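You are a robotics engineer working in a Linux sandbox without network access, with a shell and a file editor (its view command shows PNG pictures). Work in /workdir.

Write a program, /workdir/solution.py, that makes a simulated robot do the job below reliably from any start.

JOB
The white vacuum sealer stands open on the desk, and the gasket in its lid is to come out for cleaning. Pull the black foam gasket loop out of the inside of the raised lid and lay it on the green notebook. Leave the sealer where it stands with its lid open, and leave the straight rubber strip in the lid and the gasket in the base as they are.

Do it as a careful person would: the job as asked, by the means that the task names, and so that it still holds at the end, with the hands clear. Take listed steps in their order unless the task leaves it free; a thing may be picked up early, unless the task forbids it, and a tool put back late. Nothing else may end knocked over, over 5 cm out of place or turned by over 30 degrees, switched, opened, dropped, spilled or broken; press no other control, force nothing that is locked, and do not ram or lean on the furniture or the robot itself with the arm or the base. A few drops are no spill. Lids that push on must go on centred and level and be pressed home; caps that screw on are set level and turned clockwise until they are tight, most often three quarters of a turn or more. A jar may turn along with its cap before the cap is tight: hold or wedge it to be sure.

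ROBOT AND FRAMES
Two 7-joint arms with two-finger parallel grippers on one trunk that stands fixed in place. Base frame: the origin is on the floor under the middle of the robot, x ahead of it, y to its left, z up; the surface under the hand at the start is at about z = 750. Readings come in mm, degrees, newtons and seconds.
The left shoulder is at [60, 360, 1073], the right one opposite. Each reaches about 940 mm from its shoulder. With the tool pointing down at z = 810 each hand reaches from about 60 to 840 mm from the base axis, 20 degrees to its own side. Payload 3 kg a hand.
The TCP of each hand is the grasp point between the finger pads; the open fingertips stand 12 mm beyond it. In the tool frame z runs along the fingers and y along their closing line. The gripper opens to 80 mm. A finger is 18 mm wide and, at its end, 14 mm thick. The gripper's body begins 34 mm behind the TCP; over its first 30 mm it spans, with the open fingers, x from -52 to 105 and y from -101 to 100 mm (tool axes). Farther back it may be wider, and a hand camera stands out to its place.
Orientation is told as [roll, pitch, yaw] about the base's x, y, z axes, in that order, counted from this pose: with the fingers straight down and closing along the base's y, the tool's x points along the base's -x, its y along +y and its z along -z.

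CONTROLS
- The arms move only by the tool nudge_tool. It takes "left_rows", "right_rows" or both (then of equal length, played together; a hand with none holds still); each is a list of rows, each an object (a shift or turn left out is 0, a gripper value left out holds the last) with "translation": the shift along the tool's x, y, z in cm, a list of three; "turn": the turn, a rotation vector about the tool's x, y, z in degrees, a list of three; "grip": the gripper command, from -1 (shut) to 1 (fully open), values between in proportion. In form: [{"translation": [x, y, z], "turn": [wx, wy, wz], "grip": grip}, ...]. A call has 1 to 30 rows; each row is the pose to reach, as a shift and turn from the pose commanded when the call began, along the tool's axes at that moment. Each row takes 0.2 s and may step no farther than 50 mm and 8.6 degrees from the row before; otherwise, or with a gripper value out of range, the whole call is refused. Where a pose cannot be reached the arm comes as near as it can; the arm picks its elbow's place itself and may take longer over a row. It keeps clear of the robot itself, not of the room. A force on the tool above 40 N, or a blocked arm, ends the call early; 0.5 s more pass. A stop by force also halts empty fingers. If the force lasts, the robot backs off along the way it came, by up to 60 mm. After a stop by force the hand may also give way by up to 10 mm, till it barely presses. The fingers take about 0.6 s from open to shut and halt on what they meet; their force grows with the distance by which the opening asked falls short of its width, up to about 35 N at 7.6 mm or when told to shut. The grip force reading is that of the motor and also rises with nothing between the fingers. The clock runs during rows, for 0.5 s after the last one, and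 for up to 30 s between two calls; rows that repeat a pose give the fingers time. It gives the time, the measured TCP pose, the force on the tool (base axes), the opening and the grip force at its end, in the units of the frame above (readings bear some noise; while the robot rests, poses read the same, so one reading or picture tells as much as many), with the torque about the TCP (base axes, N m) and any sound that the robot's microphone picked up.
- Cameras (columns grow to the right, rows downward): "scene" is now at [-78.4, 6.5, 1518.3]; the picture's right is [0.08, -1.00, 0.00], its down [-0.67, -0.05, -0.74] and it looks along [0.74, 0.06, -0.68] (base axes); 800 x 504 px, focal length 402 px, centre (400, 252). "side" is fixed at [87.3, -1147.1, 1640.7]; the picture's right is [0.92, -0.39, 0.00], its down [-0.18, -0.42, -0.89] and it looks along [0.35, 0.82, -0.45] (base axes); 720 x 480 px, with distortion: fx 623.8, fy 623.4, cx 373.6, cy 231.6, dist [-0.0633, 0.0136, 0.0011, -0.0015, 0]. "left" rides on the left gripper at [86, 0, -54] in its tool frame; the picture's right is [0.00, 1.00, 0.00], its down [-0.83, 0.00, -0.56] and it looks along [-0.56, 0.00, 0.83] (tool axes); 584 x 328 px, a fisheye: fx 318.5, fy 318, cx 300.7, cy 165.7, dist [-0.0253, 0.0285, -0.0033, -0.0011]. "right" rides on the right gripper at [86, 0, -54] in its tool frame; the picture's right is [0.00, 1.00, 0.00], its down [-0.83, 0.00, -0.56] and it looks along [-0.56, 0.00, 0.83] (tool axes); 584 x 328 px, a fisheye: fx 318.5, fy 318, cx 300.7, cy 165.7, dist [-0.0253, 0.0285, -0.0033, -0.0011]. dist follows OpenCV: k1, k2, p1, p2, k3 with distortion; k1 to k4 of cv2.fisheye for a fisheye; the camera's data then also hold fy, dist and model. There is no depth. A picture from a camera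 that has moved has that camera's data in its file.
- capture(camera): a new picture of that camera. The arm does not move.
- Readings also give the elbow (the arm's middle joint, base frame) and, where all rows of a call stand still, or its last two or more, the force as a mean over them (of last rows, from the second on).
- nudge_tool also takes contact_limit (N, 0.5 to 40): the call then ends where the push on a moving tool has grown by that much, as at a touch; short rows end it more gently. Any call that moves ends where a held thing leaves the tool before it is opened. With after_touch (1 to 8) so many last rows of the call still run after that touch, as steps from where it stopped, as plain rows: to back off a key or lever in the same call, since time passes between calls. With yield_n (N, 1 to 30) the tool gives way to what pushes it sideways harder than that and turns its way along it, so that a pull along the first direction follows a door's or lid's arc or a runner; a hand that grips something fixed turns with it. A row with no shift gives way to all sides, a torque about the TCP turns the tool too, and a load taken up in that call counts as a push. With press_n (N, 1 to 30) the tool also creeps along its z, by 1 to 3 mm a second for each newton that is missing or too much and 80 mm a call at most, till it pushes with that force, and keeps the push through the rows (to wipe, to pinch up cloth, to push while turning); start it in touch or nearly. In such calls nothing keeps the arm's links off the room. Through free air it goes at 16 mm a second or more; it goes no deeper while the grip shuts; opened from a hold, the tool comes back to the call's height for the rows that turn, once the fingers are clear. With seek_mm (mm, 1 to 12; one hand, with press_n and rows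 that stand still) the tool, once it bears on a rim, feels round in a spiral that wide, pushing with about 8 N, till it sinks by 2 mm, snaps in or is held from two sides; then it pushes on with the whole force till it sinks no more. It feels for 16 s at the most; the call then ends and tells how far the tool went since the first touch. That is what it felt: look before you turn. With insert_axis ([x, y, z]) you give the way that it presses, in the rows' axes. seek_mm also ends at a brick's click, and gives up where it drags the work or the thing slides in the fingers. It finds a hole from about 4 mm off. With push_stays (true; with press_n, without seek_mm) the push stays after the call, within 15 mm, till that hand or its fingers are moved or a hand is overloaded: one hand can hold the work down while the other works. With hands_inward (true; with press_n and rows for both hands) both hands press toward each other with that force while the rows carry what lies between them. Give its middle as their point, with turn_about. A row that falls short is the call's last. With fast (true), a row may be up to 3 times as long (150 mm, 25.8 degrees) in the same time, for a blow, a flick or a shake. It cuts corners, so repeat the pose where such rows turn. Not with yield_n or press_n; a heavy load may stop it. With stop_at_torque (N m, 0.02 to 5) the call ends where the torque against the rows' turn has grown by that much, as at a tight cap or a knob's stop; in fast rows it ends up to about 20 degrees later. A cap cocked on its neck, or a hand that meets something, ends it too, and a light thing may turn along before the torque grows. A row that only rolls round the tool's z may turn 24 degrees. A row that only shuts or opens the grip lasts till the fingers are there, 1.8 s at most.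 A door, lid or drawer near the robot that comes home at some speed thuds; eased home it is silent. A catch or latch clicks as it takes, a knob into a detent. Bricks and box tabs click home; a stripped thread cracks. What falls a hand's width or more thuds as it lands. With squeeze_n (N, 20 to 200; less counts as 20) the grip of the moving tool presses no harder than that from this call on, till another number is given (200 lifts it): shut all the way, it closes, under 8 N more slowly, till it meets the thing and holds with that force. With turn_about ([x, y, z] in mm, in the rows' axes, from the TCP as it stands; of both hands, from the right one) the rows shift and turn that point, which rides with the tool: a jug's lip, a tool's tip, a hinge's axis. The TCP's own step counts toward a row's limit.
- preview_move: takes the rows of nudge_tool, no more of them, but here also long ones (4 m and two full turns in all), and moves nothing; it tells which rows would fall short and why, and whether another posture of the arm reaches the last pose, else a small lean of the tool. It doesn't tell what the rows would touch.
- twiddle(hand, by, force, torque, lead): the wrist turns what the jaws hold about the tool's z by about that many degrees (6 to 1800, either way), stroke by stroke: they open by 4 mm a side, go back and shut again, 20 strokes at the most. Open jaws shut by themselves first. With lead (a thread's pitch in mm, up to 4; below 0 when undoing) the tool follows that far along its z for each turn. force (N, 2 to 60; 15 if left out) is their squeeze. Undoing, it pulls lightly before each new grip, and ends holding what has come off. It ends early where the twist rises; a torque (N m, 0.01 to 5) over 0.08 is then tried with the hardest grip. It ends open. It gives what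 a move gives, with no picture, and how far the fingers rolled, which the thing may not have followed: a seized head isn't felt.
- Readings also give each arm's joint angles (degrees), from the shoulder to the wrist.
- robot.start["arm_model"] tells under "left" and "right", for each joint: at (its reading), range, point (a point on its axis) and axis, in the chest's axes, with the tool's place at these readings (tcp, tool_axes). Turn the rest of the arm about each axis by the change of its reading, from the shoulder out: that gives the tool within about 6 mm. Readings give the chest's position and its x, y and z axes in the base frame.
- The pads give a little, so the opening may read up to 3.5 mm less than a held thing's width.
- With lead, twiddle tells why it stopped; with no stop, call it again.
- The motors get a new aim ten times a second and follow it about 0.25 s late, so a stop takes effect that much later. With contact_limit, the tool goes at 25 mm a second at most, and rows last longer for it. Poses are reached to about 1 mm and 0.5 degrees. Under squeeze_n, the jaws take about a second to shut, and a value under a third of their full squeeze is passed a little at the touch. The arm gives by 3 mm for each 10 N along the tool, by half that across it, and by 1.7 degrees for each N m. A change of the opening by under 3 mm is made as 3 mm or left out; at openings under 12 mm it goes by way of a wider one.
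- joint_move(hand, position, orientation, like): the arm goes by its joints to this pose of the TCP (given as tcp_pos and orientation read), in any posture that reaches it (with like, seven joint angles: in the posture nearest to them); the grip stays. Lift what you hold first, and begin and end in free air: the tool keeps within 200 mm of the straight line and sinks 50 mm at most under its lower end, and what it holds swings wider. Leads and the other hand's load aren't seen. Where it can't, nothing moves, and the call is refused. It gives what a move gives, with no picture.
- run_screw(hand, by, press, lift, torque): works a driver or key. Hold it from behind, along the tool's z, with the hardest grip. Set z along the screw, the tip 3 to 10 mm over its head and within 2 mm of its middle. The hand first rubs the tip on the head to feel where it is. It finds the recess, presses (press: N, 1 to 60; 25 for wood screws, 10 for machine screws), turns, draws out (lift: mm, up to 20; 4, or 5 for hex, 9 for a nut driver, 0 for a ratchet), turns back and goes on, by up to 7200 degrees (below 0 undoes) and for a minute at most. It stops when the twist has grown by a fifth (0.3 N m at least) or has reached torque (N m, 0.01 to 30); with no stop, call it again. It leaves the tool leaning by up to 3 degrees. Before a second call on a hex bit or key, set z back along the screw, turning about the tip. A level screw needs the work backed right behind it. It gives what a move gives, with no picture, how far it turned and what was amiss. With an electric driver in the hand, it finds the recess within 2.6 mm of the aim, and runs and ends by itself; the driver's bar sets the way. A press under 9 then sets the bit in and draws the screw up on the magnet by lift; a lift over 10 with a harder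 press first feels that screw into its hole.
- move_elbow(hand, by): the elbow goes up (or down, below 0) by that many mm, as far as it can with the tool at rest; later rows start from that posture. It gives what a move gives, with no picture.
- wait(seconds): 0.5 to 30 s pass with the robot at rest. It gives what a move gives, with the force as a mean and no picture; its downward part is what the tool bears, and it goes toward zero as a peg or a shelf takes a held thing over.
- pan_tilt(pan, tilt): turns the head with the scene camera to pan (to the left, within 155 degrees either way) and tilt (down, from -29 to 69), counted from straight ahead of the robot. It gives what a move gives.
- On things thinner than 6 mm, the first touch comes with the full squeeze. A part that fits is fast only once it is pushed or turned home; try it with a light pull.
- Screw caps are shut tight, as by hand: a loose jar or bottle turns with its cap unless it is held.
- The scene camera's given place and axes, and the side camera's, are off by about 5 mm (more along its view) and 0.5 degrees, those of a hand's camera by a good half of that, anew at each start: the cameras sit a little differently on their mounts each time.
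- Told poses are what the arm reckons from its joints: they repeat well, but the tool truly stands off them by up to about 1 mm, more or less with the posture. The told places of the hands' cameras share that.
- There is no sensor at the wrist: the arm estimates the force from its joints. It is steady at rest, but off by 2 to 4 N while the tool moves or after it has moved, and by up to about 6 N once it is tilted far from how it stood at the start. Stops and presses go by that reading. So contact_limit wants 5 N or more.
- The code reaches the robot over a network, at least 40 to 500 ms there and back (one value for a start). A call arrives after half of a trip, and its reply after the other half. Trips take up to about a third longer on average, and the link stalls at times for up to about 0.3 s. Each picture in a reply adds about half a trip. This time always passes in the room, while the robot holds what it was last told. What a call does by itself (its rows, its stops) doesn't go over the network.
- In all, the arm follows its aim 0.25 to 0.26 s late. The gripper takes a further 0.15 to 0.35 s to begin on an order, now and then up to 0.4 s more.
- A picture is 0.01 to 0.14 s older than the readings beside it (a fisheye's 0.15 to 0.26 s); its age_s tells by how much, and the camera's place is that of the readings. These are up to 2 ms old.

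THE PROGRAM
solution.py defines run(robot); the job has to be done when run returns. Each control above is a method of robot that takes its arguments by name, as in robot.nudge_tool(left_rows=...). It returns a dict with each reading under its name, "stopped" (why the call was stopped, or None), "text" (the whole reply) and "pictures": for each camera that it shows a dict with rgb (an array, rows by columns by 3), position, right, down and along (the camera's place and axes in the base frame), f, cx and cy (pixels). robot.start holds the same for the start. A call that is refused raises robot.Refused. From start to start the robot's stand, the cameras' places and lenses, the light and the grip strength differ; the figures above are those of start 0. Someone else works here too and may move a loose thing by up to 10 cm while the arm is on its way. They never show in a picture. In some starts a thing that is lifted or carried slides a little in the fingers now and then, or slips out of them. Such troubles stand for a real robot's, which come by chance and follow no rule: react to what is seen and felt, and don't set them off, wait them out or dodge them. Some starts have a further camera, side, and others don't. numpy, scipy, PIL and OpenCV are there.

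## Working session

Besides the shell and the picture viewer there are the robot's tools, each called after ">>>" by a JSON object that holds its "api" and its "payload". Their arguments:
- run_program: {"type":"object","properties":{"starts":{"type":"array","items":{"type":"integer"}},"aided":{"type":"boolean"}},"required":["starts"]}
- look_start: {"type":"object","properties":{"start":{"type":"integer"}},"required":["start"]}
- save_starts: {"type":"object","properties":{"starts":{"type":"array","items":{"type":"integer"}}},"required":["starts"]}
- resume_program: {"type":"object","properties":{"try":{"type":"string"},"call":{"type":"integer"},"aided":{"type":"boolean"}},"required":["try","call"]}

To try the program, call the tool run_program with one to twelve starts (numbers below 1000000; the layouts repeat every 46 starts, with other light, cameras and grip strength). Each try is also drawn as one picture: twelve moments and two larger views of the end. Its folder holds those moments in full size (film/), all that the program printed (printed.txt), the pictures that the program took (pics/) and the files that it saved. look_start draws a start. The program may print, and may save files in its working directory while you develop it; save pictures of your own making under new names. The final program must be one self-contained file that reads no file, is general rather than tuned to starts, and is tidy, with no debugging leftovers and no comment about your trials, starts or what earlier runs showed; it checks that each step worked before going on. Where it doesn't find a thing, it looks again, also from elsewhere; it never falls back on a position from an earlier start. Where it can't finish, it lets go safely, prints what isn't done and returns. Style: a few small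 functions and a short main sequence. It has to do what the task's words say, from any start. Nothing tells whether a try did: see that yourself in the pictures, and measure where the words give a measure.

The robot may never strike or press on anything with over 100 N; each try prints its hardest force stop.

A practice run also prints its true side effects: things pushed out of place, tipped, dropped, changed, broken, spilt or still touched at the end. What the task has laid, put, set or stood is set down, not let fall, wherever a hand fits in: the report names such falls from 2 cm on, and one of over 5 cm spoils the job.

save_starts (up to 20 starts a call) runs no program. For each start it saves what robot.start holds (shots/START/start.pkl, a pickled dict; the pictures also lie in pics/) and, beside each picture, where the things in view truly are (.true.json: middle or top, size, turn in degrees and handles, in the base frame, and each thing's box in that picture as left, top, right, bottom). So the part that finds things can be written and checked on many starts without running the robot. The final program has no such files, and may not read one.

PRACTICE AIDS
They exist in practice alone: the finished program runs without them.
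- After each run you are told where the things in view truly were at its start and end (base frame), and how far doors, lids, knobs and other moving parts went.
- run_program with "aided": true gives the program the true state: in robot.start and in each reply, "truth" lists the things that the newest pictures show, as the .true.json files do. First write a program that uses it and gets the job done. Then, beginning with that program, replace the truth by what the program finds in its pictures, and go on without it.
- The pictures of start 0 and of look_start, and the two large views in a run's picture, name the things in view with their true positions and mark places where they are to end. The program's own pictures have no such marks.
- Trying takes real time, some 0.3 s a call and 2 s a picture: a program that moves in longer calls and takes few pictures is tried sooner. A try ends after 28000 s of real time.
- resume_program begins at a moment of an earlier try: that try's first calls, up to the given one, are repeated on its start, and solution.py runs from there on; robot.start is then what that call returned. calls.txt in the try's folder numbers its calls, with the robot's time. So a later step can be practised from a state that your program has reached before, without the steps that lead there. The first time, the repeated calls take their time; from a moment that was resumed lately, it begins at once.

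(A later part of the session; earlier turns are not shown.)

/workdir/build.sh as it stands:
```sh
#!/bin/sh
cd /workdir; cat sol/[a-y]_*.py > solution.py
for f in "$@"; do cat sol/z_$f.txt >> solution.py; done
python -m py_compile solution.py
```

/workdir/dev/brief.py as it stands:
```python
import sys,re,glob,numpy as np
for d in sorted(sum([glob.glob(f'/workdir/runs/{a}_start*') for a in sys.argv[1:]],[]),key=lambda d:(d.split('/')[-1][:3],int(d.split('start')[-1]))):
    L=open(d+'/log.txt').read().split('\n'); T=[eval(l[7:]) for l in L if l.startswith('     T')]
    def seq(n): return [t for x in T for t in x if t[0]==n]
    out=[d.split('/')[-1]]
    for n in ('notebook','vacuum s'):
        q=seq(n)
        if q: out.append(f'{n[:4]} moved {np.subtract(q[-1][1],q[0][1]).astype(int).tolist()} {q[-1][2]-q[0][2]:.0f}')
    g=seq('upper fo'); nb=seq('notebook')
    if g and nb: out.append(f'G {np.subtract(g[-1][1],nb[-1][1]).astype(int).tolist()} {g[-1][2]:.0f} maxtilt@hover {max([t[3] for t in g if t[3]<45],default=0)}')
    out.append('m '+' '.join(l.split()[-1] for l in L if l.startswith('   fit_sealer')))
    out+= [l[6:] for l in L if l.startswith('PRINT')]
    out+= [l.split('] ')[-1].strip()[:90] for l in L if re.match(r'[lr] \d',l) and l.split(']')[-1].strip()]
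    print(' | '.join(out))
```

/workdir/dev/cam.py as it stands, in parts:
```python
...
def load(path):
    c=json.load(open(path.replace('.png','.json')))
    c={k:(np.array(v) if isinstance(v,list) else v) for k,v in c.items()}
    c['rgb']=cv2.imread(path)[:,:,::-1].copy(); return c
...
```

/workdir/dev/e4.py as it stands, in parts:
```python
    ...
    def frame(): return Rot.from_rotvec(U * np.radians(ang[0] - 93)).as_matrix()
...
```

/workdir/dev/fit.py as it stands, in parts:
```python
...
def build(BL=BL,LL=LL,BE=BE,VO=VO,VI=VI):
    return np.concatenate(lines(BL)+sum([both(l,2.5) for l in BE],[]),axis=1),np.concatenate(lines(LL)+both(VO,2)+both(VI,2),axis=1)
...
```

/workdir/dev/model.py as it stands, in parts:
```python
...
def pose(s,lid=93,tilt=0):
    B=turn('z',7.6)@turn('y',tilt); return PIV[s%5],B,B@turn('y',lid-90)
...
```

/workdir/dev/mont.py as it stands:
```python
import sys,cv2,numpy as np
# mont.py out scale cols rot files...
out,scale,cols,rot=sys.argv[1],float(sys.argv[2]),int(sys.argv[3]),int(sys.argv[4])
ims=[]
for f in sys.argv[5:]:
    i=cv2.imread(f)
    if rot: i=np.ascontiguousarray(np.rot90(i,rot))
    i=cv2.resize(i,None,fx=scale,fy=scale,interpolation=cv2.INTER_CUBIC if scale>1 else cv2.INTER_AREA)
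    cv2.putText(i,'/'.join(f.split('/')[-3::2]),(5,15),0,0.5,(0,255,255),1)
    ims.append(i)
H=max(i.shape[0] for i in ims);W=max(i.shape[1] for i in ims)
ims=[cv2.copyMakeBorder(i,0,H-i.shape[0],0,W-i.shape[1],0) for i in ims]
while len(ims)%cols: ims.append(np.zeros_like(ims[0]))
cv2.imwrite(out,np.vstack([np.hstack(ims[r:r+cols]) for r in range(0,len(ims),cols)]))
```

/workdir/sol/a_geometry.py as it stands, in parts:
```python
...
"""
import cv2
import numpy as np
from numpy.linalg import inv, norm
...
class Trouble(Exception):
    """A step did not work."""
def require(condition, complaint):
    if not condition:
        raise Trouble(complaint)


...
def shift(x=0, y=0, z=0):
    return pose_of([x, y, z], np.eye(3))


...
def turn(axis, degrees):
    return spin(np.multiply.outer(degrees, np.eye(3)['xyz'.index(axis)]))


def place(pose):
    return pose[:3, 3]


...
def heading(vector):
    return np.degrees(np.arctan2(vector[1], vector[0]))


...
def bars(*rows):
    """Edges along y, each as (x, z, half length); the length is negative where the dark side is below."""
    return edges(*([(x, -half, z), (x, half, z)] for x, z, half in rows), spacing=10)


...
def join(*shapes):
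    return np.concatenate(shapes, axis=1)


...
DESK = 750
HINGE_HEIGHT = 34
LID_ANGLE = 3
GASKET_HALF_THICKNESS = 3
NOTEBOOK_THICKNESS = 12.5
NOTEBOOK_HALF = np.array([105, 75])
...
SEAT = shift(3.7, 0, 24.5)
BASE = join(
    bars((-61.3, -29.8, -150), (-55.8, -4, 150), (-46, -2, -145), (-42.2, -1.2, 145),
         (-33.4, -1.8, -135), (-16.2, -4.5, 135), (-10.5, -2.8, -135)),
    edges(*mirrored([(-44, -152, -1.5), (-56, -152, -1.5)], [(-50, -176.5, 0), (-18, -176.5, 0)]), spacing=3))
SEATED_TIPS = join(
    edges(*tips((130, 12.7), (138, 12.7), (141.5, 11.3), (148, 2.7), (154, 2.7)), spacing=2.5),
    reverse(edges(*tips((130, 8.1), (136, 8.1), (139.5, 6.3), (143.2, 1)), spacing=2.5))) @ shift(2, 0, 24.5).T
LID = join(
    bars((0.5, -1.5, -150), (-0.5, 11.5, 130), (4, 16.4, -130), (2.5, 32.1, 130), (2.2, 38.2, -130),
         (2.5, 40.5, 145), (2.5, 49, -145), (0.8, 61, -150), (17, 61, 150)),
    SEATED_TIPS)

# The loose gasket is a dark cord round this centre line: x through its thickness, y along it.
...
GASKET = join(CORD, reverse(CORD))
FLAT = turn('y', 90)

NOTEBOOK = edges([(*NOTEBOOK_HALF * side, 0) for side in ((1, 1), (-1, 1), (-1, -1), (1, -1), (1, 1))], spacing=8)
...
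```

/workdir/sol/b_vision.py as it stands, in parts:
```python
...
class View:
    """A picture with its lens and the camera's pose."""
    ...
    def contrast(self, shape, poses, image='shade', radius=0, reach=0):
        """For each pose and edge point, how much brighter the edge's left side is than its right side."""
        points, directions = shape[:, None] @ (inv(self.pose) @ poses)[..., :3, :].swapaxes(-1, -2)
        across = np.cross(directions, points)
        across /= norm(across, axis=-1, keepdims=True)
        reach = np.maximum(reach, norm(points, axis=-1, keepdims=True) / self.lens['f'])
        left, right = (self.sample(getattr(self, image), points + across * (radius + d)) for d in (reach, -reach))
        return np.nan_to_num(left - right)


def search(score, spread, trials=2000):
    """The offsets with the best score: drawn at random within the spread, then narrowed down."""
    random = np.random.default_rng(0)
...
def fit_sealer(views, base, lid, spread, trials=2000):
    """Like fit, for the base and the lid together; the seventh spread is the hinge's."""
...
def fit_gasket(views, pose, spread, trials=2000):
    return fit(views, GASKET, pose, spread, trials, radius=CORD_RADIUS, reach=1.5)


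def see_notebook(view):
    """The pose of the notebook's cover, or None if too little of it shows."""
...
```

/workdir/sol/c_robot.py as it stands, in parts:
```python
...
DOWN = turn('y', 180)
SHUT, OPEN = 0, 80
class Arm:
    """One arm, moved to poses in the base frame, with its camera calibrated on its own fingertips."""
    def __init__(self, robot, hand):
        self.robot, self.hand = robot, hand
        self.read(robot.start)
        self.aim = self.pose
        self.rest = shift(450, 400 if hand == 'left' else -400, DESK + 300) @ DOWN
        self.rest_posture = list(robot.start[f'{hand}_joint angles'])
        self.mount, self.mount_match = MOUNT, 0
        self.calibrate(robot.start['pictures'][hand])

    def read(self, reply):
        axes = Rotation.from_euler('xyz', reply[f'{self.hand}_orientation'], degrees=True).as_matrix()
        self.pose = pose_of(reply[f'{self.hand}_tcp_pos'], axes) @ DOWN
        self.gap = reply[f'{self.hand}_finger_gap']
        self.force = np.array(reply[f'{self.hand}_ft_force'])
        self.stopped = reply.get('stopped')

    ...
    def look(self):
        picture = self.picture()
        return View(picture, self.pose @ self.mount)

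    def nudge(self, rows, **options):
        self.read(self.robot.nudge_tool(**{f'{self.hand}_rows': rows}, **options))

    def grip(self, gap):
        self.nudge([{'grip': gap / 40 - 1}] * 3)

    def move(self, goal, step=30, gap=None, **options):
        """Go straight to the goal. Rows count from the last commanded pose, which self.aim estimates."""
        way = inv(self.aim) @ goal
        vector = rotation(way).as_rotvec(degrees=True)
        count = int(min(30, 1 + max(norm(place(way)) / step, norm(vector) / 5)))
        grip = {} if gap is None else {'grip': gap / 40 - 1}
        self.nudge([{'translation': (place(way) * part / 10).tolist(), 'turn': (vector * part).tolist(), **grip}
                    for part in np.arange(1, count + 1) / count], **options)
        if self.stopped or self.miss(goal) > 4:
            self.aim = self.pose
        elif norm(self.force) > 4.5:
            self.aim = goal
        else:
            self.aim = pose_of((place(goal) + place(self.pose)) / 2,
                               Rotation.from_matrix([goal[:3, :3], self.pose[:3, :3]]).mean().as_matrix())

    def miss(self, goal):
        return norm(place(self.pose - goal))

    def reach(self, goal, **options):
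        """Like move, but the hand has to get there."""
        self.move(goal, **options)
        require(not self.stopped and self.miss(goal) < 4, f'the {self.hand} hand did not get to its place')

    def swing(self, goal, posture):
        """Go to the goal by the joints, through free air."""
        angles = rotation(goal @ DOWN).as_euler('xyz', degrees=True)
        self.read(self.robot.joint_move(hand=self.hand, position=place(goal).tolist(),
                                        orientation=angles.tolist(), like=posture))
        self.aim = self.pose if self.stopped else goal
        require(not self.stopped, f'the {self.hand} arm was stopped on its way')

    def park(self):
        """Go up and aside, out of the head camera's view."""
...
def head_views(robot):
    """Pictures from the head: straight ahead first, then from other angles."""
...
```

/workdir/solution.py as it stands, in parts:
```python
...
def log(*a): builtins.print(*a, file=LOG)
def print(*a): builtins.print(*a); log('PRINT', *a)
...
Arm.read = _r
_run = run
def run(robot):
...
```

View /tmp/v/m.png

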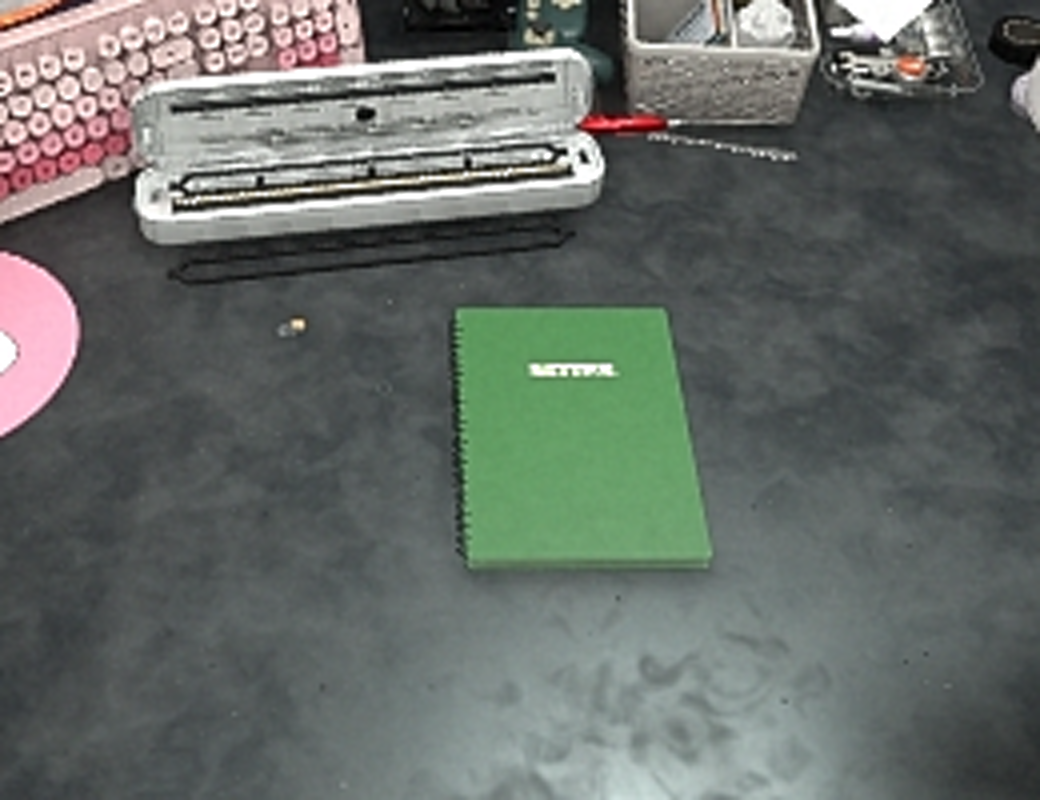

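```bash
cd /workdir/sol && cat > d_job.py <<'E'
# ---------------------------------------------------------------- looking round

def find_sealer(views):
    guess = shift(700, 0, DESK + HINGE_HEIGHT)
    for view in views:
        base, _, match = fit_sealer([view], guess, guess @ AJAR, [250, 350, 0, 0, 0, 35, 4], 25000)
        if match > 0.18:
            return base
    raise Trouble('the sealer is not in sight')


def find_notebook(views):
    for view in views:
        notebook = see_notebook(view)
        if notebook is not None:
            return notebook
    raise Trouble('the notebook is not in sight')


def lying(x, y, z, direction):
    """The pose of the gasket flat on a surface at height z."""
    return shift(x, y, z + GASKET_HALF_THICKNESS) @ turn('z', direction - 90) @ turn('y', 90)


def find_loose_gasket(views, base):
    """The gasket's rough pose if it lies in front of the sealer, else None."""
    x, y, _ = place(base @ shift(-250, -30))
    for view in views:
        gasket, match = fit_gasket([view], lying(x, y, DESK + 4, heading(base[:3, 1])), [0, 300, 185, 90, 0, 0], 40000)
        if match > 0.1:
            return gasket


def lies_on_notebook(views):
    for view in views:
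        notebook = see_notebook(view)
        if notebook is not None:
            gasket, match = fit_gasket([view], across(notebook), [0, 80, 80, 40, 0, 0], 10000)
            if match > 0.15:
                return norm(place(gasket - notebook)) < 45
    return False


# ---------------------------------------------------------------- out of the lid

BRACE_POSTURE = [20, 55, 10, 78, -90, 30, 15]
PINCH_POSTURE = [35, 50, -25, 95, 125, 28, -75]


def heel_at(base, x, z):
    """The left tool's pose with one fingertip's outer edge at this place of the base, the other up by the lid."""
    return base @ shift(x, 10, z) @ turn('y', -47) @ turn('z', -90) @ DOWN @ shift(0, 44, -12)


def tips_at(lid, depth, aside=0):
    """The right tool's pose with the fingertips' corners astride the gasket's slanting right end."""
    return (lid @ shift(depth, -142.8, 19) @ turn('x', 34) @ shift(z=aside)
            @ turn('y', -47) @ DOWN @ shift(9, 0, -12))


def measure_sealer(left, base):
    """Bring the left hand over the sealer; the base's pose, and whether the gasket is in the lid."""
    left.swing(heel_at(base, -120, 100), BRACE_POSTURE)
    far = left.look()
    base, lid, match = fit_sealer([far], base, base @ AJAR, [30, 30, 2, 0, 0, 2, 5], 8000)
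    require(match > 0.17, 'the sealer is not where the head saw it')
    left.reach(heel_at(base, -75, 30), gap=60)
    near = left.look()
    base, lid, _ = fit_sealer([far, near], base, lid, [3, 5, 3, 0.5, 0.5, 0.6, 2])
    require(near.match(BASE, base) > 0.12, 'the sealer has moved')
    return base, far.match(SEATED_RUNS, lid) > 0.2


def brace(left, base):
    """Press the sealer down with one finger; the other holds the lid against its stop."""
    left.reach(heel_at(base, -52.3, 4), step=8, contact_limit=10)
    left.move(heel_at(base, -52.3, -1), step=2)
    left.nudge([{}] * 10, press_n=20, push_stays=True, insert_axis=(-left.aim[2, :3]).tolist())
    require(left.force[2] > 10 and left.miss(heel_at(base, -52.3, -2)) < 6, 'the left hand does not hold the sealer')


def measure_lid(right, base, lid):
    """Bring the right hand in front of the gasket's end; the lid's pose as its camera sees it."""
    right.swing(shift(z=90) @ tips_at(lid, -90), PINCH_POSTURE)
    right.reach(tips_at(lid, -55, 35), gap=9)
    far = right.look()
    base, lid, match = fit_sealer([far], base, lid, [5, 10, 3, 0.6, 1.5, 1, 4], 4000)
    require(match > 0.16, 'the right camera does not make out the lid')
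    right.reach(tips_at(lid, -25, 25))
    near = right.look()
    base, lid, _ = fit_sealer([far, near], base, lid, [2, 2, 2, 0.5, 1, 0.5, 2])
    require(near.match(SEATED_TIPS, lid) > 0.03, "the gasket's end is not in its groove")
    return lid


def pinch_and_pull(right, lid):
    """Pinch the gasket's end and draw it out of its groove; the gasket's pose in the tool's frame."""
    right.reach(tips_at(lid, -10, 4), step=10)
    right.reach(tips_at(lid, -3), step=4)
    right.move(tips_at(lid, 5.5), step=2, contact_limit=6)
    right.grip(SHUT)
    held = inv(right.pose) @ lid @ SEAT
    if not right.holds():
        right.grip(9)
    right.move(tips_at(lid, -3), step=1)
    right.move(tips_at(lid, -15), step=2)
    require(right.holds(), 'the fingers did not get the gasket out of the lid')
    return held


def pull_out(left, right, base):
    """Take the gasket out of the lid and clear of the sealer; its pose in the right tool's frame."""
    lid = base @ turn('y', 8)
    try:
        brace(left, base)
        lid = measure_lid(right, base @ turn('y', -1), lid)
        held = pinch_and_pull(right, lid)
    finally:
        left.aim = left.pose
        left.move(heel_at(base, -56, 16), step=4)
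        left.move(heel_at(base, -130, 130))
        if right.miss(tips_at(lid, 0)) < 90:
            right.move(shift(z=5) @ tips_at(lid, -110), step=20)
    require(right.holds(), 'the gasket slipped out of the fingers')
    return held


# ---------------------------------------------------------------- after a slip

def rake(right, start, lean, length, feel):
    """Lower the shut fingers' edge to the start pose and draw it along that pose's -x."""
    def edge_at(x, z):
        return start @ shift(x, 0, z) @ turn('y', -lean) @ DOWN @ shift(-9, 0, -12)

    right.reach(edge_at(-20, 110), gap=SHUT)
    right.reach(edge_at(0, 15), step=15, contact_limit=10)
    right.move(edge_at(0, -5 if feel else 0), step=2, contact_limit=6)
    height = place(inv(edge_at(0, 0)) @ right.pose) @ edge_at(0, 0)[2, :3] + (1 if feel else 0)
    right.move(edge_at(0, height))
    right.move(edge_at(-length, height), step=5, contact_limit=10)
    right.move(shift(z=60) @ right.aim)


def measure_loose_gasket(right, gasket):
    """Look down on the gasket with the hand's camera; its pose, headed so that the wrist can turn to it."""
    x, y, z = place(gasket)
    direction = (heading(gasket[:3, 1]) + 45) % 180 - 45
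    above = shift(x, y, DESK + 130) @ turn('z', direction - 90 * (direction > 30) + 90 * (direction <= 30)) @ DOWN
    right.reach(above @ shift(-30), gap=OPEN)
    view = right.look()
    gasket, match = fit_gasket([view], lying(x, y, DESK + 4, direction), [6, 40, 30, 6, 0, 2], 10000)
    require(match > 0.08, "the hand's camera does not find the gasket")
    return gasket


def pick_up(right, gasket, base):
    """Take the loose gasket by its middle, after drawing it away from the lid if the hand needs room."""
    gasket = measure_loose_gasket(right, gasket)
    x, y, _ = place(gasket)
    direction = heading(gasket[:3, 1])
    behind = place(inv(base) @ gasket)[0]
    if behind > -122:
        rake(right, shift(x, y, DESK) @ turn('z', direction - 90) @ shift(-4), 16, behind + 136, feel=True)
        raise Trouble('the gasket was too near the lid')
    grasp = shift(x, y, DESK + 12) @ turn('z', direction) @ DOWN
    right.reach(shift(z=110) @ grasp, gap=50)
    right.reach(shift(z=26) @ grasp, contact_limit=10)
    right.move(shift(z=-4) @ grasp, step=3, contact_limit=6)
    right.move(shift(z=1.5) @ right.pose)
    right.grip(SHUT)
    require(right.holds(), 'the fingers missed the gasket')
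    held = inv(right.pose) @ lying(x, y, right.pose[2, 3] - 13, direction)
    right.move(shift(z=HOVER) @ right.aim, step=10)
    require(right.holds(), 'the gasket slipped out of the fingers')
    return held


# ---------------------------------------------------------------- onto the notebook

HOVER = 35


def across(notebook):
    """The gasket's pose along that diagonal of the notebook which runs most nearly ahead and to the left."""
    diagonals = heading(notebook[:3, 0]) + np.array([1, -1]) * (heading(NOTEBOOK_HALF) - 3)
    return lying(*place(notebook), 45 + min((diagonals + 45) % 180 - 90, key=abs))


def lay_down(right, held, notebook):
    """Carry the gasket low over the notebook, check that the notebook is still there, and set it down."""
    for _ in range(4):
        right.reach(shift(z=HOVER) @ across(notebook) @ inv(held), step=20)
        expected, notebook = notebook, find_notebook(chain([right.look()], head_views(right.robot)))
        if norm(place(notebook - expected)) < 25:
            break
    goal = across(notebook) @ inv(held)
    right.reach(shift(z=15) @ goal, step=10)
    right.move(shift(z=1) @ goal, step=4, contact_limit=8)
    require(right.holds(), 'the gasket slipped out of the fingers')
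    right.grip(right.gap + 8)
    right.move(shift(z=60) @ goal, step=10)


# ---------------------------------------------------------------- the job

def take_gasket(left, right, views, first):
    base = find_sealer(views())
    gasket = None if first else find_loose_gasket(views(), base)
    if gasket is not None:
        return pick_up(right, gasket, base)
    base, seated = measure_sealer(left, base)
    if seated:
        return pull_out(left, right, base)
    left.park()
    rake(right, base @ shift(-17, -45, 1.5), 30, 65, feel=False)
    raise Trouble('the gasket was on the sealer')


def run(robot):
    left, right = Arm(robot, 'left'), Arm(robot, 'right')
    laid = False
    for attempt in range(7):
        try:
            right.park()
            left.park()
            if laid and lies_on_notebook(head_views(robot)):
                print('done')
                return
            laid = False
            notebook = find_notebook(head_views(robot))
            lay_down(right, take_gasket(left, right, lambda: head_views(robot), attempt == 0), notebook)
            laid = True
        except (Trouble, robot.Refused) as trouble:
            print(trouble)
    right.park()
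    left.park()
E
python - <<'E'
import re
s=open('a_geometry.py').read()
s=s.replace('import cv2\n','from itertools import chain\n\nimport cv2\n').replace('LID_ANGLE = 3\n','').replace("FLAT = turn('y', 90)\n","")
s=s.replace('''LID = join(
    bars((0.5, -1.5, -150), (-0.5, 11.5, 130), (4, 16.4, -130), (2.5, 32.1, 130), (2.2, 38.2, -130),
         (2.5, 40.5, 145), (2.5, 49, -145), (0.8, 61, -150), (17, 61, 150)),
    SEATED_TIPS)
''','''SEATED_RUNS = bars((-0.5, 11.5, 130), (4, 16.4, -130), (2.5, 32.1, 130), (2.2, 38.2, -130))
LID = join(bars((0.5, -1.5, -150), (2.5, 40.5, 145), (2.5, 49, -145), (0.8, 61, -150), (17, 61, 150)),
           SEATED_RUNS, SEATED_TIPS)
AJAR = turn('y', 6)
''')
open('a_geometry.py','w').write(s)
s=open('b_vision.py').read()
s=s.replace('''        return np.nan_to_num(left - right)
''','''        return np.nan_to_num(left - right)

    def match(self, shape, pose):
        return self.contrast(shape, pose).mean()
''')
open('b_vision.py','w').write(s)
s=open('c_robot.py').read()
s=s.replace('''        self.nudge([{'grip': gap / 40 - 1}] * 3)
''','''        self.nudge([{'grip': gap / 40 - 1}] * 3)
        self.shut = gap == SHUT

    def holds(self):
        return self.shut and self.gap > 0.7
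''').replace('''        self.aim = self.pose
        self.rest =''','''        self.aim, self.shut = self.pose, False
        self.rest =''').replace('''        grip = {} if gap is None else {'grip': gap / 40 - 1}
''','''        grip = {} if gap is None else {'grip': gap / 40 - 1}
        self.shut &= gap is None
''')
open('c_robot.py','w').write(s)
s=open('z_debug.txt').read()
s=s[:s.index('_run = run')]+'''_match = View.match
def _m(self, *a):
    r = _match(self, *a); log('   match', round(float(r), 2)); return r
View.match = _m
'''
open('z_debug.txt','w').write(s)
open('z_drop.txt','w').write('''
DROPS = dict(eval(open('/workdir/dev/drops.txt').read())) if False else {DROPS}
_nudge = Arm.nudge
def _n(self, rows, **o):
    key = round(self.robot.start['right_tcp_pos'][0])
    if self.hand == 'right' and self.holds() and 'translation' in rows[0] and not hasattr(self, 'dropped'):
        gone = getattr(self, 'gone', 0); limit = DROPS.get(key, 1e9)
        far = [gone + 10 * norm(r['translation']) for r in rows]; self.gone = far[-1]
        if far[-1] > limit:
            k = next(i for i, f in enumerate(far) if f > limit); self.dropped = True; log('PRINT test drop', limit)
            rows = rows[:k + 2]
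            for r in rows[max(0, k - 1):]: r['grip'] = -0.7
            _nudge(self, rows, **o); _nudge(self, [{'grip': -1}] * 3); self.stopped = 'test drop'; return
    _nudge(self, rows, **o)
Arm.nudge = _n
''')
E
cat > ../drop.sh <<'E'
#!/bin/sh
# drop.sh start:distance ...
cd /workdir; ./build.sh debug
python - "$@" <<'P'
import sys,pickle
D={}
for a in sys.argv[1:]:
    s,d=a.split(':'); D[round(pickle.load(open(f'/workdir/shots/{s}/start.pkl','rb'))['right_tcp_pos'][0])]=int(d)
t=open('sol/z_drop.txt').read().split('\n'); t[1]=f'DROPS = {D}'
open('solution.py','a').write('\n'.join(t))
P
python -m py_compile solution.py
E
chmod +x ../drop.sh; ../drop.sh 24:30 25:50 26:250; tail -18 ../solution.py | head -4
```

```text
def _m(self, *a):
    r = _match(self, *a); log('   match', round(float(r), 2)); return r
View.match = _m
```

>>> {"api": "run_program", "payload": {"starts": [19,24,25,26], "aided": true}}

```text
start 19: the program ran to its end; ended at 115 s after 70 calls; force stops 0; side effects: none; picture: runs/020_start19/film.png
truly, at the start (base frame, mm): sealer lid middle [813.0, 18.0, 815.0], turned to 93.0 degrees (shut 0.0, open 93.0); escape key middle [712.0, 387.0, 861.0], slid to -0.0 (shut 0.0, open 3.0); function one key middle [733.0, 355.0, 861.0], slid to -0.0 (shut 0.0, open 3.0); notebook middle [540.0, -120.0, 756.0], turned -90.0 degrees; function two key middle [743.0, 339.0, 861.0], slid to -0.0 (shut 0.0, open 3.0); grave key middle [708.0, 384.0, 840.0], slid to -0.0 (shut 0.0, open 3.0); function three key middle [753.0, 323.0, 861.0], slid to -0.0 (shut 0.0, open 3.0); one key middle [718.0, 368.0, 840.0], slid to -0.0 (shut 0.0, open 3.0); two key middle [728.0, 352.0, 840.0], slid to -0.0 (shut 0.0, open 3.0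); function four key middle [763.0, 307.0, 861.0], slid to -0.0 (shut 0.0, open 3.0); three key middle [738.0, 336.0, 840.0], slid to -0.0 (shut 0.0, open 3.0); tab key middle [707.0, 378.0, 822.0], slid to -0.0 (shut 0.0, open 3.0); four key middle [749.0, 320.0, 840.0], slid to -0.0 (shut 0.0, open 3.0); q key middle [719.0, 358.0, 822.0], slid to -0.0 (shut 0.0, open 3.0); w key middle [730.0, 342.0, 822.0], slid to -0.0 (shut 0.0, open 3.0); pink mouse left button middle [620.0, 389.0, 774.0], slid to -0.0 (shut 0.0, open 1.0)
truly, at the end (base frame, mm): sealer lid middle [817.0, 18.0, 813.0], turned to 100.0 degrees (shut 0.0, open 93.0); new sealing strip length middle [550.0, -474.0, 753.0], turned to -0.0 degrees (shut 0.0, open 50.0); escape key middle [712.0, 387.0, 861.0], slid to -0.0 (shut 0.0, open 3.0); pink mouse left button middle [620.0, 389.0, 774.0], slid to -0.0 (shut 0.0, open 1.0); grave key middle [708.0, 384.0, 840.0], slid to -0.0 (shut 0.0, open 3.0); new sealing strip length middle [550.0, -516.0, 753.0], turned to -0.0 degrees (shut 0.0, open 50.0); pink mouse middle [629.0, 355.0, 769.0], turned -8.0 degrees; pink mouse right button middle [648.0, 385.0, 774.0], slid to -0.0 (shut 0.0, open 1.0); one key middle [718.0, 368.0, 840.0], slid to -0.0 (shut 0.0, open 3.0); function one key middle [733.0, 355.0, 861.0], slid to -0.0 (shut 0.0, open 3.0); tab key middle [707.0, 378.0, 822.0], slid to -0.0 (shut 0.0, open 3.0); new sealing strip length middle [550.0, -558.0, 753.0], turned to 0.0 degrees (shut 0.0, open 50.0); two key middle [728.0, 352.0, 840.0], slid to -0.0 (shut 0.0, open 3.0); round mouse mat middle [618.0, 317.0, 751.0], turned -90.0 degrees; steel screw dish middle [612.0, -515.0, 760.0], turned -90.0 degrees; function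 two key middle [743.0, 339.0, 861.0], slid to -0.0 (shut 0.0, open 3.0)
truly, parts that move: sealer lid turns from 0 (shut) to 93 (open) degrees: 93 at the start, 93 to 100 on the way, 100 at the end; escape key slides from 0 (shut) to 3 (open) mm: -0 at the start, -0 to -0 on the way, -0 at the end; function one key slides from 0 (shut) to 3 (open) mm: -0 at the start, -0 to -0 on the way, -0 at the end; function two key slides from 0 (shut) to 3 (open) mm: -0 at the start, -0 to -0 on the way, -0 at the end; grave key slides from 0 (shut) to 3 (open) mm: -0 at the start, -0 to -0 on the way, -0 at the end; function three key slides from 0 (shut) to 3 (open) mm: -0 at the start, -0 to -0 on the way, -0 at the end; one key slides from 0 (shut) to 3 (open) mm: -0 at the start, -0 to -0 on the way, -0 at the end; two key slides from 0 (shut) to 3 (open) mm: -0 at the start, -0 to -0 on the way, -0 at the end
the right hand did not get to its place
done

start 24: the program ran to its end; ended at 212 s after 124 calls; force stops 0; side effects: none; picture: runs/020_start24/film.png
truly, at the start (base frame, mm): sealer lid middle [813.0, 18.0, 815.0], turned to 93.0 degrees (shut 0.0, open 93.0); escape key middle [712.0, 387.0, 861.0], slid to -0.0 (shut 0.0, open 3.0); function one key middle [733.0, 355.0, 861.0], slid to -0.0 (shut 0.0, open 3.0); function two key middle [743.0, 339.0, 861.0], slid to -0.0 (shut 0.0, open 3.0); grave key middle [708.0, 384.0, 840.0], slid to -0.0 (shut 0.0, open 3.0); function three key middle [753.0, 323.0, 861.0], slid to -0.0 (shut 0.0, open 3.0); one key middle [718.0, 368.0, 840.0], slid to -0.0 (shut 0.0, open 3.0); two key middle [728.0, 352.0, 840.0], slid to -0.0 (shut 0.0, open 3.0); three key middle [738.0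, 336.0, 840.0], slid to -0.0 (shut 0.0, open 3.0); function four key middle [763.0, 307.0, 861.0], slid to -0.0 (shut 0.0, open 3.0); tab key middle [707.0, 378.0, 822.0], slid to -0.0 (shut 0.0, open 3.0); four key middle [749.0, 320.0, 840.0], slid to -0.0 (shut 0.0, open 3.0); q key middle [719.0, 358.0, 822.0], slid to -0.0 (shut 0.0, open 3.0); w key middle [730.0, 342.0, 822.0], slid to -0.0 (shut 0.0, open 3.0); five key middle [759.0, 304.0, 840.0], slid to -0.0 (shut 0.0, open 3.0); function five key middle [778.0, 283.0, 861.0], slid to -0.0 (shut 0.0, open 3.0)
truly, at the end (base frame, mm): sealer lid middle [817.0, 18.0, 813.0], turned to 100.0 degrees (shut 0.0, open 93.0); new sealing strip length middle [550.0, -474.0, 753.0], turned to -0.0 degrees (shut 0.0, open 50.0); escape key middle [712.0, 387.0, 861.0], slid to -0.0 (shut 0.0, open 3.0); pink mouse left button middle [620.0, 389.0, 774.0], slid to -0.0 (shut 0.0, open 1.0); grave key middle [708.0, 384.0, 840.0], slid to -0.0 (shut 0.0, open 3.0); new sealing strip length middle [550.0, -516.0, 753.0], turned to -0.0 degrees (shut 0.0, open 50.0); pink mouse middle [629.0, 355.0, 769.0], turned -8.0 degrees; pink mouse right button middle [648.0, 385.0, 774.0], slid to -0.0 (shut 0.0, open 1.0); one key middle [718.0, 368.0, 840.0], slid to -0.0 (shut 0.0, open 3.0); function one key middle [733.0, 355.0, 861.0], slid to -0.0 (shut 0.0, open 3.0); tab key middle [707.0, 378.0, 822.0], slid to -0.0 (shut 0.0, open 3.0); new sealing strip length middle [550.0, -558.0, 753.0], turned to 0.0 degrees (shut 0.0, open 50.0); two key middle [728.0, 352.0, 840.0], slid to -0.0 (shut 0.0, open 3.0); round mouse mat middle [618.0, 317.0, 751.0], turned -90.0 degrees; steel screw dish middle [612.0, -515.0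, 760.0], turned -90.0 degrees; function two key middle [743.0, 339.0, 861.0], slid to -0.0 (shut 0.0, open 3.0)
truly, parts that move: sealer lid turns from 0 (shut) to 93 (open) degrees: 93 at the start, 93 to 100 on the way, 100 at the end; escape key slides from 0 (shut) to 3 (open) mm: -0 at the start, -0 to -0 on the way, -0 at the end; function one key slides from 0 (shut) to 3 (open) mm: -0 at the start, -0 to -0 on the way, -0 at the end; function two key slides from 0 (shut) to 3 (open) mm: -0 at the start, -0 to -0 on the way, -0 at the end; grave key slides from 0 (shut) to 3 (open) mm: -0 at the start, -0 to -0 on the way, -0 at the end; function three key slides from 0 (shut) to 3 (open) mm: -0 at the start, -0 to -0 on the way, -0 at the end; one key slides from 0 (shut) to 3 (open) mm: -0 at the start, -0 to -0 on the way, -0 at the end; two key slides from 0 (shut) to 3 (open) mm: -0 at the start, -0 to -0 on the way, -0 at the end
the gasket slipped out of the fingers
the right hand did not get to its place
the right hand did not get to its place
the right hand did not get to its place
the right hand did not get to its place
the right hand did not get to its place
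the right hand did not get to its place

start 25: the program ran to its end; ended at 258 s after 132 calls; force stops 0; side effects: none; picture: runs/020_start25/film.png
truly, at the start (base frame, mm): sealer lid middle [763.0, 18.0, 815.0], turned to 93.0 degrees (shut 0.0, open 93.0); function three key middle [703.0, 323.0, 861.0], slid to -0.0 (shut 0.0, open 3.0); function two key middle [693.0, 339.0, 861.0], slid to -0.0 (shut 0.0, open 3.0); function four key middle [713.0, 307.0, 861.0], slid to -0.0 (shut 0.0, open 3.0); function one key middle [683.0, 355.0, 861.0], slid to -0.0 (shut 0.0, open 3.0); function five key middle [728.0, 283.0, 861.0], slid to -0.0 (shut 0.0, open 3.0); four key middle [699.0, 320.0, 840.0], slid to -0.0 (shut 0.0, open 3.0); three key middle [688.0, 336.0, 840.0], slid to -0.0 (shut 0.0, open 3.0); escape key middle [662.0, 387.0, 861.0], slid to -0.0 (shut 0.0, open 3.0); function six key middle [738.0, 267.0, 861.0], slid to -0.0 (shut 0.0, open 3.0); five key middle [709.0, 304.0, 840.0], slid to -0.0 (shut 0.0, open 3.0); two key middle [678.0, 352.0, 840.0], slid to -0.0 (shut 0.0, open 3.0); six key middle [719.0, 288.0, 840.0], slid to -0.0 (shut 0.0, open 3.0); one key middle [668.0, 368.0, 840.0], slid to -0.0 (shut 0.0, open 3.0); function seven key middle [749.0, 250.0, 861.0], slid to -0.0 (shut 0.0, open 3.0); seven key middle [729.0, 272.0, 840.0], slid to -0.0 (shut 0.0, open 3.0)
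truly, at the end (base frame, mm): sealer lid middle [779.0, 20.0, 806.0], turned to 100.0 degrees (shut 0.0, open 93.0); escape key middle [662.0, 387.0, 861.0], slid to -0.0 (shut 0.0, open 3.0); grave key middle [658.0, 384.0, 840.0], slid to -0.0 (shut 0.0, open 3.0); pink mouse left button middle [570.0, 389.0, 774.0], slid to -0.0 (shut 0.0, open 1.0); function one key middle [683.0, 355.0, 861.0], slid to -0.0 (shut 0.0, open 3.0); one key middle [668.0, 368.0, 840.0], slid to -0.0 (shut 0.0, open 3.0); tab key middle [657.0, 378.0, 822.0], slid to -0.0 (shut 0.0, open 3.0); new sealing strip length middle [500.0, -474.0, 753.0], turned to -0.0 degrees (shut 0.0, open 50.0); pink mouse right button middle [598.0, 385.0, 774.0], slid to -0.0 (shut 0.0, open 1.0); function two key middle [693.0, 339.0, 861.0], slid to -0.0 (shut 0.0, open 3.0); two key middle [678.0, 352.0, 840.0], slid to -0.0 (shut 0.0, open 3.0); pink mouse middle [579.0, 355.0, 769.0], turned -8.0 degrees; q key middle [669.0, 358.0, 822.0], slid to -0.0 (shut 0.0, open 3.0); caps lock key middle [654.0, 374.0, 803.0], slid to -0.0 (shut 0.0, open 3.0); new sealing strip length middle [500.0, -516.0, 753.0], turned to -0.0 degrees (shut 0.0, open 50.0); three key middle [688.0, 336.0, 840.0], slid to -0.0 (shut 0.0, open 3.0)
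truly, parts that move: sealer lid turns from 0 (shut) to 93 (open) degrees: 93 at the start, 93 to 100 on the way, 100 at the end; function three key slides from 0 (shut) to 3 (open) mm: -0 at the start, -0 to -0 on the way, -0 at the end; function two key slides from 0 (shut) to 3 (open) mm: -0 at the start, -0 to -0 on the way, -0 at the end; function four key slides from 0 (shut) to 3 (open) mm: -0 at the start, -0 to -0 on the way, -0 at the end; function one key slides from 0 (shut) to 3 (open) mm: -0 at the start, -0 to -0 on the way, -0 at the end; function five key slides from 0 (shut) to 3 (open) mm: -0 at the start, -0 to -0 on the way, -0 at the end; four key slides from 0 (shut) to 3 (open) mm: -0 at the start, -0 to -0 on the way, -0 at the end; three key slides from 0 (shut) to 3 (open) mm: -0 at the start, -0 to -0 on the way, -0 at the end
the gasket slipped out of the fingers
the right hand did not get to its place
the right hand did not get to its place
the right hand did not get to its place
the right hand did not get to its place
the right hand did not get to its place
the right hand did not get to its place

start 26: the program ran to its end; ended at 121 s after 71 calls; force stops 0; side effects: none; picture: runs/020_start26/film.png
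truly, at the start (base frame, mm): sealer lid middle [813.0, -32.0, 815.0], turned to 93.0 degrees (shut 0.0, open 93.0); function three key middle [753.0, 273.0, 861.0], slid to -0.0 (shut 0.0, open 3.0); function four key middle [763.0, 257.0, 861.0], slid to -0.0 (shut 0.0, open 3.0); function two key middle [743.0, 289.0, 861.0], slid to -0.0 (shut 0.0, open 3.0); function five key middle [778.0, 233.0, 861.0], slid to -0.0 (shut 0.0, open 3.0); function one key middle [732.0, 305.0, 861.0], slid to -0.0 (shut 0.0, open 3.0); function six key middle [788.0, 217.0, 861.0], slid to -0.0 (shut 0.0, open 3.0); four key middle [749.0, 270.0, 840.0], slid to -0.0 (shut 0.0, open 3.0); five key middle [759.0, 254.0, 840.0], slid to -0.0 (shut 0.0, open 3.0); function seven key middle [799.0, 201.0, 861.0], slid to -0.0 (shut 0.0, open 3.0); three key middle [738.0, 286.0, 840.0], slid to -0.0 (shut 0.0, open 3.0); escape key middle [712.0, 337.0, 861.0], slid to -0.0 (shut 0.0, open 3.0); six key middle [769.0, 238.0, 840.0], slid to -0.0 (shut 0.0, open 3.0); stained hand towel middle [870.0, 198.0, 1013.0], its own corners [[749.0, 337.0, 898.0], [942.0, 31.0, 894.0], [973.0, 50.0, 846.0], [786.0, 354.0, 842.0]], 10% lying open; two key middle [728.0, 302.0, 840.0], slid to -0.0 (shut 0.0, open 3.0); seven key middle [779.0, 222.0, 840.0], slid to -0.0 (shut 0.0, open 3.0)
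truly, at the end (base frame, mm): sealer lid middle [817.0, -32.0, 813.0], turned to 100.0 degrees (shut 0.0, open 93.0); escape key middle [712.0, 337.0, 861.0], slid to -0.0 (shut 0.0, open 3.0); pink mouse left button middle [620.0, 339.0, 774.0], slid to -0.0 (shut 0.0, open 1.0); new sealing strip length middle [550.0, -524.0, 753.0], turned to -0.0 degrees (shut 0.0, open 50.0); grave key middle [708.0, 334.0, 840.0], slid to -0.0 (shut 0.0, open 3.0); pink mouse right button middle [647.0, 335.0, 774.0], slid to -0.0 (shut 0.0, open 1.0); one key middle [718.0, 318.0, 840.0], slid to -0.0 (shut 0.0, open 3.0); pink mouse middle [629.0, 305.0, 769.0], turned -8.0 degrees; tab key middle [707.0, 328.0, 822.0], slid to -0.0 (shut 0.0, open 3.0); function one key middle [732.0, 305.0, 861.0], slid to -0.0 (shut 0.0, open 3.0); new sealing strip length middle [550.0, -566.0, 753.0], turned to -0.0 degrees (shut 0.0, open 50.0); two key middle [728.0, 302.0, 840.0], slid to -0.0 (shut 0.0, open 3.0); caps lock key middle [704.0, 324.0, 803.0], slid to -0.0 (shut 0.0, open 3.0); q key middle [719.0, 308.0, 822.0], slid to -0.0 (shut 0.0, open 3.0); function two key middle [743.0, 289.0, 861.0], slid to -0.0 (shut 0.0, open 3.0); round mouse mat middle [617.0, 267.0, 751.0], turned -90.0 degrees
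truly, parts that move: sealer lid turns from 0 (shut) to 93 (open) degrees: 93 at the start, 93 to 100 on the way, 100 at the end; function three key slides from 0 (shut) to 3 (open) mm: -0 at the start, -0 to -0 on the way, -0 at the end; function four key slides from 0 (shut) to 3 (open) mm: -0 at the start, -0 to -0 on the way, -0 at the end; function two key slides from 0 (shut) to 3 (open) mm: -0 at the start, -0 to -0 on the way, -0 at the end; function five key slides from 0 (shut) to 3 (open) mm: -0 at the start, -0 to -0 on the way, -0 at the end; function one key slides from 0 (shut) to 3 (open) mm: -0 at the start, -0 to -0 on the way, -0 at the end; function six key slides from 0 (shut) to 3 (open) mm: -0 at the start, -0 to -0 on the way, -0 at the end; four key slides from 0 (shut) to 3 (open) mm: -0 at the start, -0 to -0 on the way, -0 at the end
the right hand did not get to its place
done
```

```bash
cd /workdir && python dev/brief.py 020
```

```text
020_start19 | note moved [0, 0, 0] 0 | vacu moved [0, 0, 0] 0 | G [0, -9, 10] -147 maxtilt@hover 1 | m 0.41 0.32 0.29 0.34 0.28 0.30 | the right hand did not get to its place | done | stopped in row 21 (right hand): the held thing left the tool; the commanded pose is now th | stopped in row 6 (right hand): the force on the tool changed by as much as was asked; the 
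020_start24 | vacu moved [0, 0, 0] 0 | m 0.32 0.29 0.28 0.31 0.27 0.27 0.23 0.23 0.23 0.23 0.23 | test drop 30 | the gasket slipped out of the fingers | the right hand did not get to its place | the right hand did not get to its place | the right hand did not get to its place | the right hand did not get to its place | the right hand did not get to its place | the right hand did not get to its place | stopped in row 7 (right hand): the force on the tool changed by as much as was asked; the  | stopped in row 7 (right hand): the force on the tool changed by as much as was asked; the  | stopped in row 7 (right hand): the force on the tool changed by as much as was asked; the 
020_start25 | note moved [0, 0, 0] 0 | vacu moved [4, 0, 3] 0 | G [259, 139, 26] -82 maxtilt@hover 29 | m 0.38 0.38 0.35 0.29 0.27 0.25 0.26 0.19 0.20 0.30 0.20 | test drop 50 | the gasket slipped out of the fingers | the right hand did not get to its place | the right hand did not get to its place | the right hand did not get to its place | the right hand did not get to its place | the right hand did not get to its place | the right hand did not get to its place | stopped in row 7 (right hand): the force on the tool changed by as much as was asked; the  | stopped in row 7 (right hand): the force on the tool changed by as much as was asked; the  | stopped in row 6 (right hand): the force on the tool changed by as much as was asked; the  | stopped in row 7 (right hand): the force on the tool changed by as much as was asked; the  | stopped in row 7 (right hand): the force on the tool changed by as much as was asked; the 
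020_start26 | note moved [1, -2, 0] -1 | vacu moved [0, 0, 0] 0 | G [9, -4, 10] -149 maxtilt@hover 7 | m 0.51 0.40 0.38 0.33 0.28 0.38 | test drop 250 | the right hand did not get to its place | done | stopped in row 10 (right hand): the force on the tool changed by as much as was asked; the
```

```bash
cd /workdir && sed -n '/test drop/,$p' runs/020_start24/log.txt | cut -c1-190 | head -34; echo; sed -n '/test drop/,$p' runs/020_start25/log.txt | grep -E "T \[|match|fit|PRINT" | cut -c1-190 | head -24; python dev/mont.py /tmp/v/m.png 1.3 2 0 $(ls runs/020_start24/pics/*left.png | sed -n '4p;5p') $(ls runs/020_start25/pics/*left.png | sed -n '4p;5p')
```

```text
PRINT test drop 30
r 54.5 [ 752.7 -133.4  814.9] F [2.6 2.7 4.5] gap 11.9 q [ 38  48 -21  96 120  24 -73]  
     T [('upper fo', [765.0, 13.0, 796.0], -82.0, 90), ('vacuum s', [770.0, 12.0, 768.0], -82.0, 0)]
r 56.2 [ 752.7 -133.4  814.9] F [2.5 2.6 4.4] gap 0.0 q [ 38  48 -21  96 120  24 -73]  
PRINT the gasket slipped out of the fingers
r 57.9 [ 753.3 -133.2  949.8] F [ 2.7 -0.1  3.8] gap 79.9 q [ 40  32 -22 103  98  21 -53]  
r 60.9 [ 449.2 -400.4 1049.7] F [ 1.3 -0.5  0.4] gap 79.9 q [-12 -26   6 148   3  58  -9]  
l 62.2 [688.6  14.8 953.3] F [ 0.5 -0.6 -1. ] gap 79.9 q [ 21  28  10 105 -82  31  15]  
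l 65.0 [ 449.8  400.1 1050.3] F [ 0.3 -0.5  0.6] gap 79.9 q [ -5 -26  -1 148   0  58  -6]  
   fit [ 543.1 -129.6  762.5] rv[ 0.   0.  -0.2] 0.81
   fit_sealer [806.8   8.6 784. ] rv[0.  0.  7.8] lid 5.6 0.27
   fit [727.2 -17.8 757. ] rv[-6.  89.9  6. ] 0.12
r 80.7 [757.1 -14.6 880.3] F [0.5 0.3 1.5] gap 79.9 q [ 17  57  16  59 -15  65  24]  
r 81.8 [757.  -13.8 879.7] F [0.9 0.3 0.6] gap 79.9 q [ 17  57  16  60 -15  65  24]  
   fit [757.6 -17.6 752.3] rv[-6.3 89.8  6.2] 0.35
r 83.9 [739.2 -20.2 873.7] F [1.4 1.6 2.9] gap 0.0 q [ 18  45  11  87 -22  35  34]  
r 88.1 [754.7 -17.5 796.9] F [1.3 0.3 2.9] gap 0.0 q [ 18  56  11  79 -25  32  35] stopped in row 7 (right hand): the force on the tool changed by as much as was asked; the commanded pose no
     T [('upper fo', [766.0, 14.0, 796.0], -82.0, 90), ('vacuum s', [770.0, 12.0, 768.0], -82.0, 0)]
PRINT the right hand did not get to its place
r 89.9 [755.2 -17.5 949.7] F [1.  0.8 1.1] gap 79.9 q [ 16  41  14  81 -20  44  30]  
     T [('upper fo', [781.0, 16.0, 786.0], -83.0, 0), ('vacuum s', [770.0, 12.0, 768.0], -82.0, 0)]
r 92.7 [ 449.8 -399.7 1050.5] F [1.2 0.3 1.8] gap 79.9 q [-12 -26   6 148   3  58  -9]  
   fit [ 543.2 -129.7  762.5] rv[ 0.   0.  -0.3] 0.80
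   fit_sealer [806.1   8.6 784. ] rv[0.  0.  7.9] lid 6.4 0.23
   fit [795.6 -17.  757. ] rv[-7.9 89.7  7.9] 0.16
r 108.3 [799.5 -37.3 890.7] F [ 1.  -0.6  0.8] gap 79.9 q [ 20  76  14  23 -14  82  17]  
PRINT the right hand did not get to its place
r 109.4 [797.5 -37.4 930.7] F [0.6 0.5 2. ] gap 79.9 q [ 20  72  14  25 -14  84  16]  
r 113.7 [ 450.2 -400.3 1050.4] F [1.4 0.  2.3] gap 79.9 q [-11 -26   5 148   3  58  -8]  
   fit [ 543.5 -129.6  762.5] rv[ 0.   0.  -0.5] 0.80
   fit_sealer [805.9   8.5 784. ] rv[0.  0.  7.9] lid 6.5 0.23
   fit [775.4 -33.7 757. ] rv[-6.6 89.8  6.6] 0.16
r 129.7 [798.4 -35.9 882.1] F [ 0.6 -0.3  0.3] gap 79.9 q [ 20  73  13  29 -13  79  18]  
PRINT the right hand did not get to its place

PRINT test drop 50
     T [('vacuum s', [720.0, 12.0, 768.0], -82.0, 0), ('upper fo', [730.0, 16.0, 786.0], -82.0, 0), ('notebook', [490.0, -120.0, 756.0], -90.0, 0)]
PRINT the gasket slipped out of the fingers
     T [('upper fo', [730.0, 16.0, 786.0], -82.0, 0), ('vacuum s', [720.0, 12.0, 768.0], -82.0, 0)]
   fit [ 503.2 -118.5  762.5] rv[ 0.   0.  -0.1] 0.84
   fit_sealer [768.7  19.5 784. ] rv[0.  0.  6.8] lid 6.9 0.25
   fit [729.4  29.6 757. ] rv[-6.  89.9  6. ] 0.30
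     T [('upper fo', [730.0, 16.0, 786.0], -82.0, 0)]
   fit [737.1  13.1 749.4] rv[-6.4 89.8  5. ] 0.40
     T [('upper fo', [730.0, 16.0, 786.0], -82.0, 0), ('vacuum s', [720.0, 12.0, 768.0], -82.0, 0)]
     T [('upper fo', [733.0, 16.0, 787.0], -82.0, 18), ('vacuum s', [720.0, 12.0, 768.0], -82.0, 1)]
PRINT the right hand did not get to its place
     T [('upper fo', [731.0, 16.0, 786.0], -82.0, 0)]
   fit [ 503.3 -118.4  762.5] rv[ 0.   0.  -0.1] 0.84
   fit_sealer [768.1  20.2 784. ] rv[0.  0.  7.1] lid 6.6 0.26
   fit [730.7  20.3 757. ] rv[-5.7 89.9  5.7] 0.30
   fit [744.7  11.2 757.5] rv[-5.9 89.9  6.3] 0.48
     T [('upper fo', [731.0, 16.0, 786.0], -82.0, 0), ('vacuum s', [720.0, 12.0, 768.0], -82.0, 0)]
     T [('upper fo', [740.0, 17.0, 787.0], -82.0, 25), ('vacuum s', [724.0, 12.0, 771.0], -82.0, 13)]
PRINT the right hand did not get to its place
     T [('upper fo', [739.0, 17.0, 787.0], -82.0, 24)]
   fit [ 503.3 -118.6  762.5] rv[ 0.   0.  -0.1] 0.83
   fit_sealer [778.7  19.5 784. ] rv[0.  0.  7.2] lid 5.1 0.19
   fit [700.2   0.4 757. ] rv[-6.  89.9  6. ] 0.17Traceback (most recent call last):
  File "/workdir/dev/mont.py", line 11, in <module>
    H=max(i.shape[0] for i in ims);W=max(i.shape[1] for i in ims)
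ValueError: max() iterable argument is empty
```

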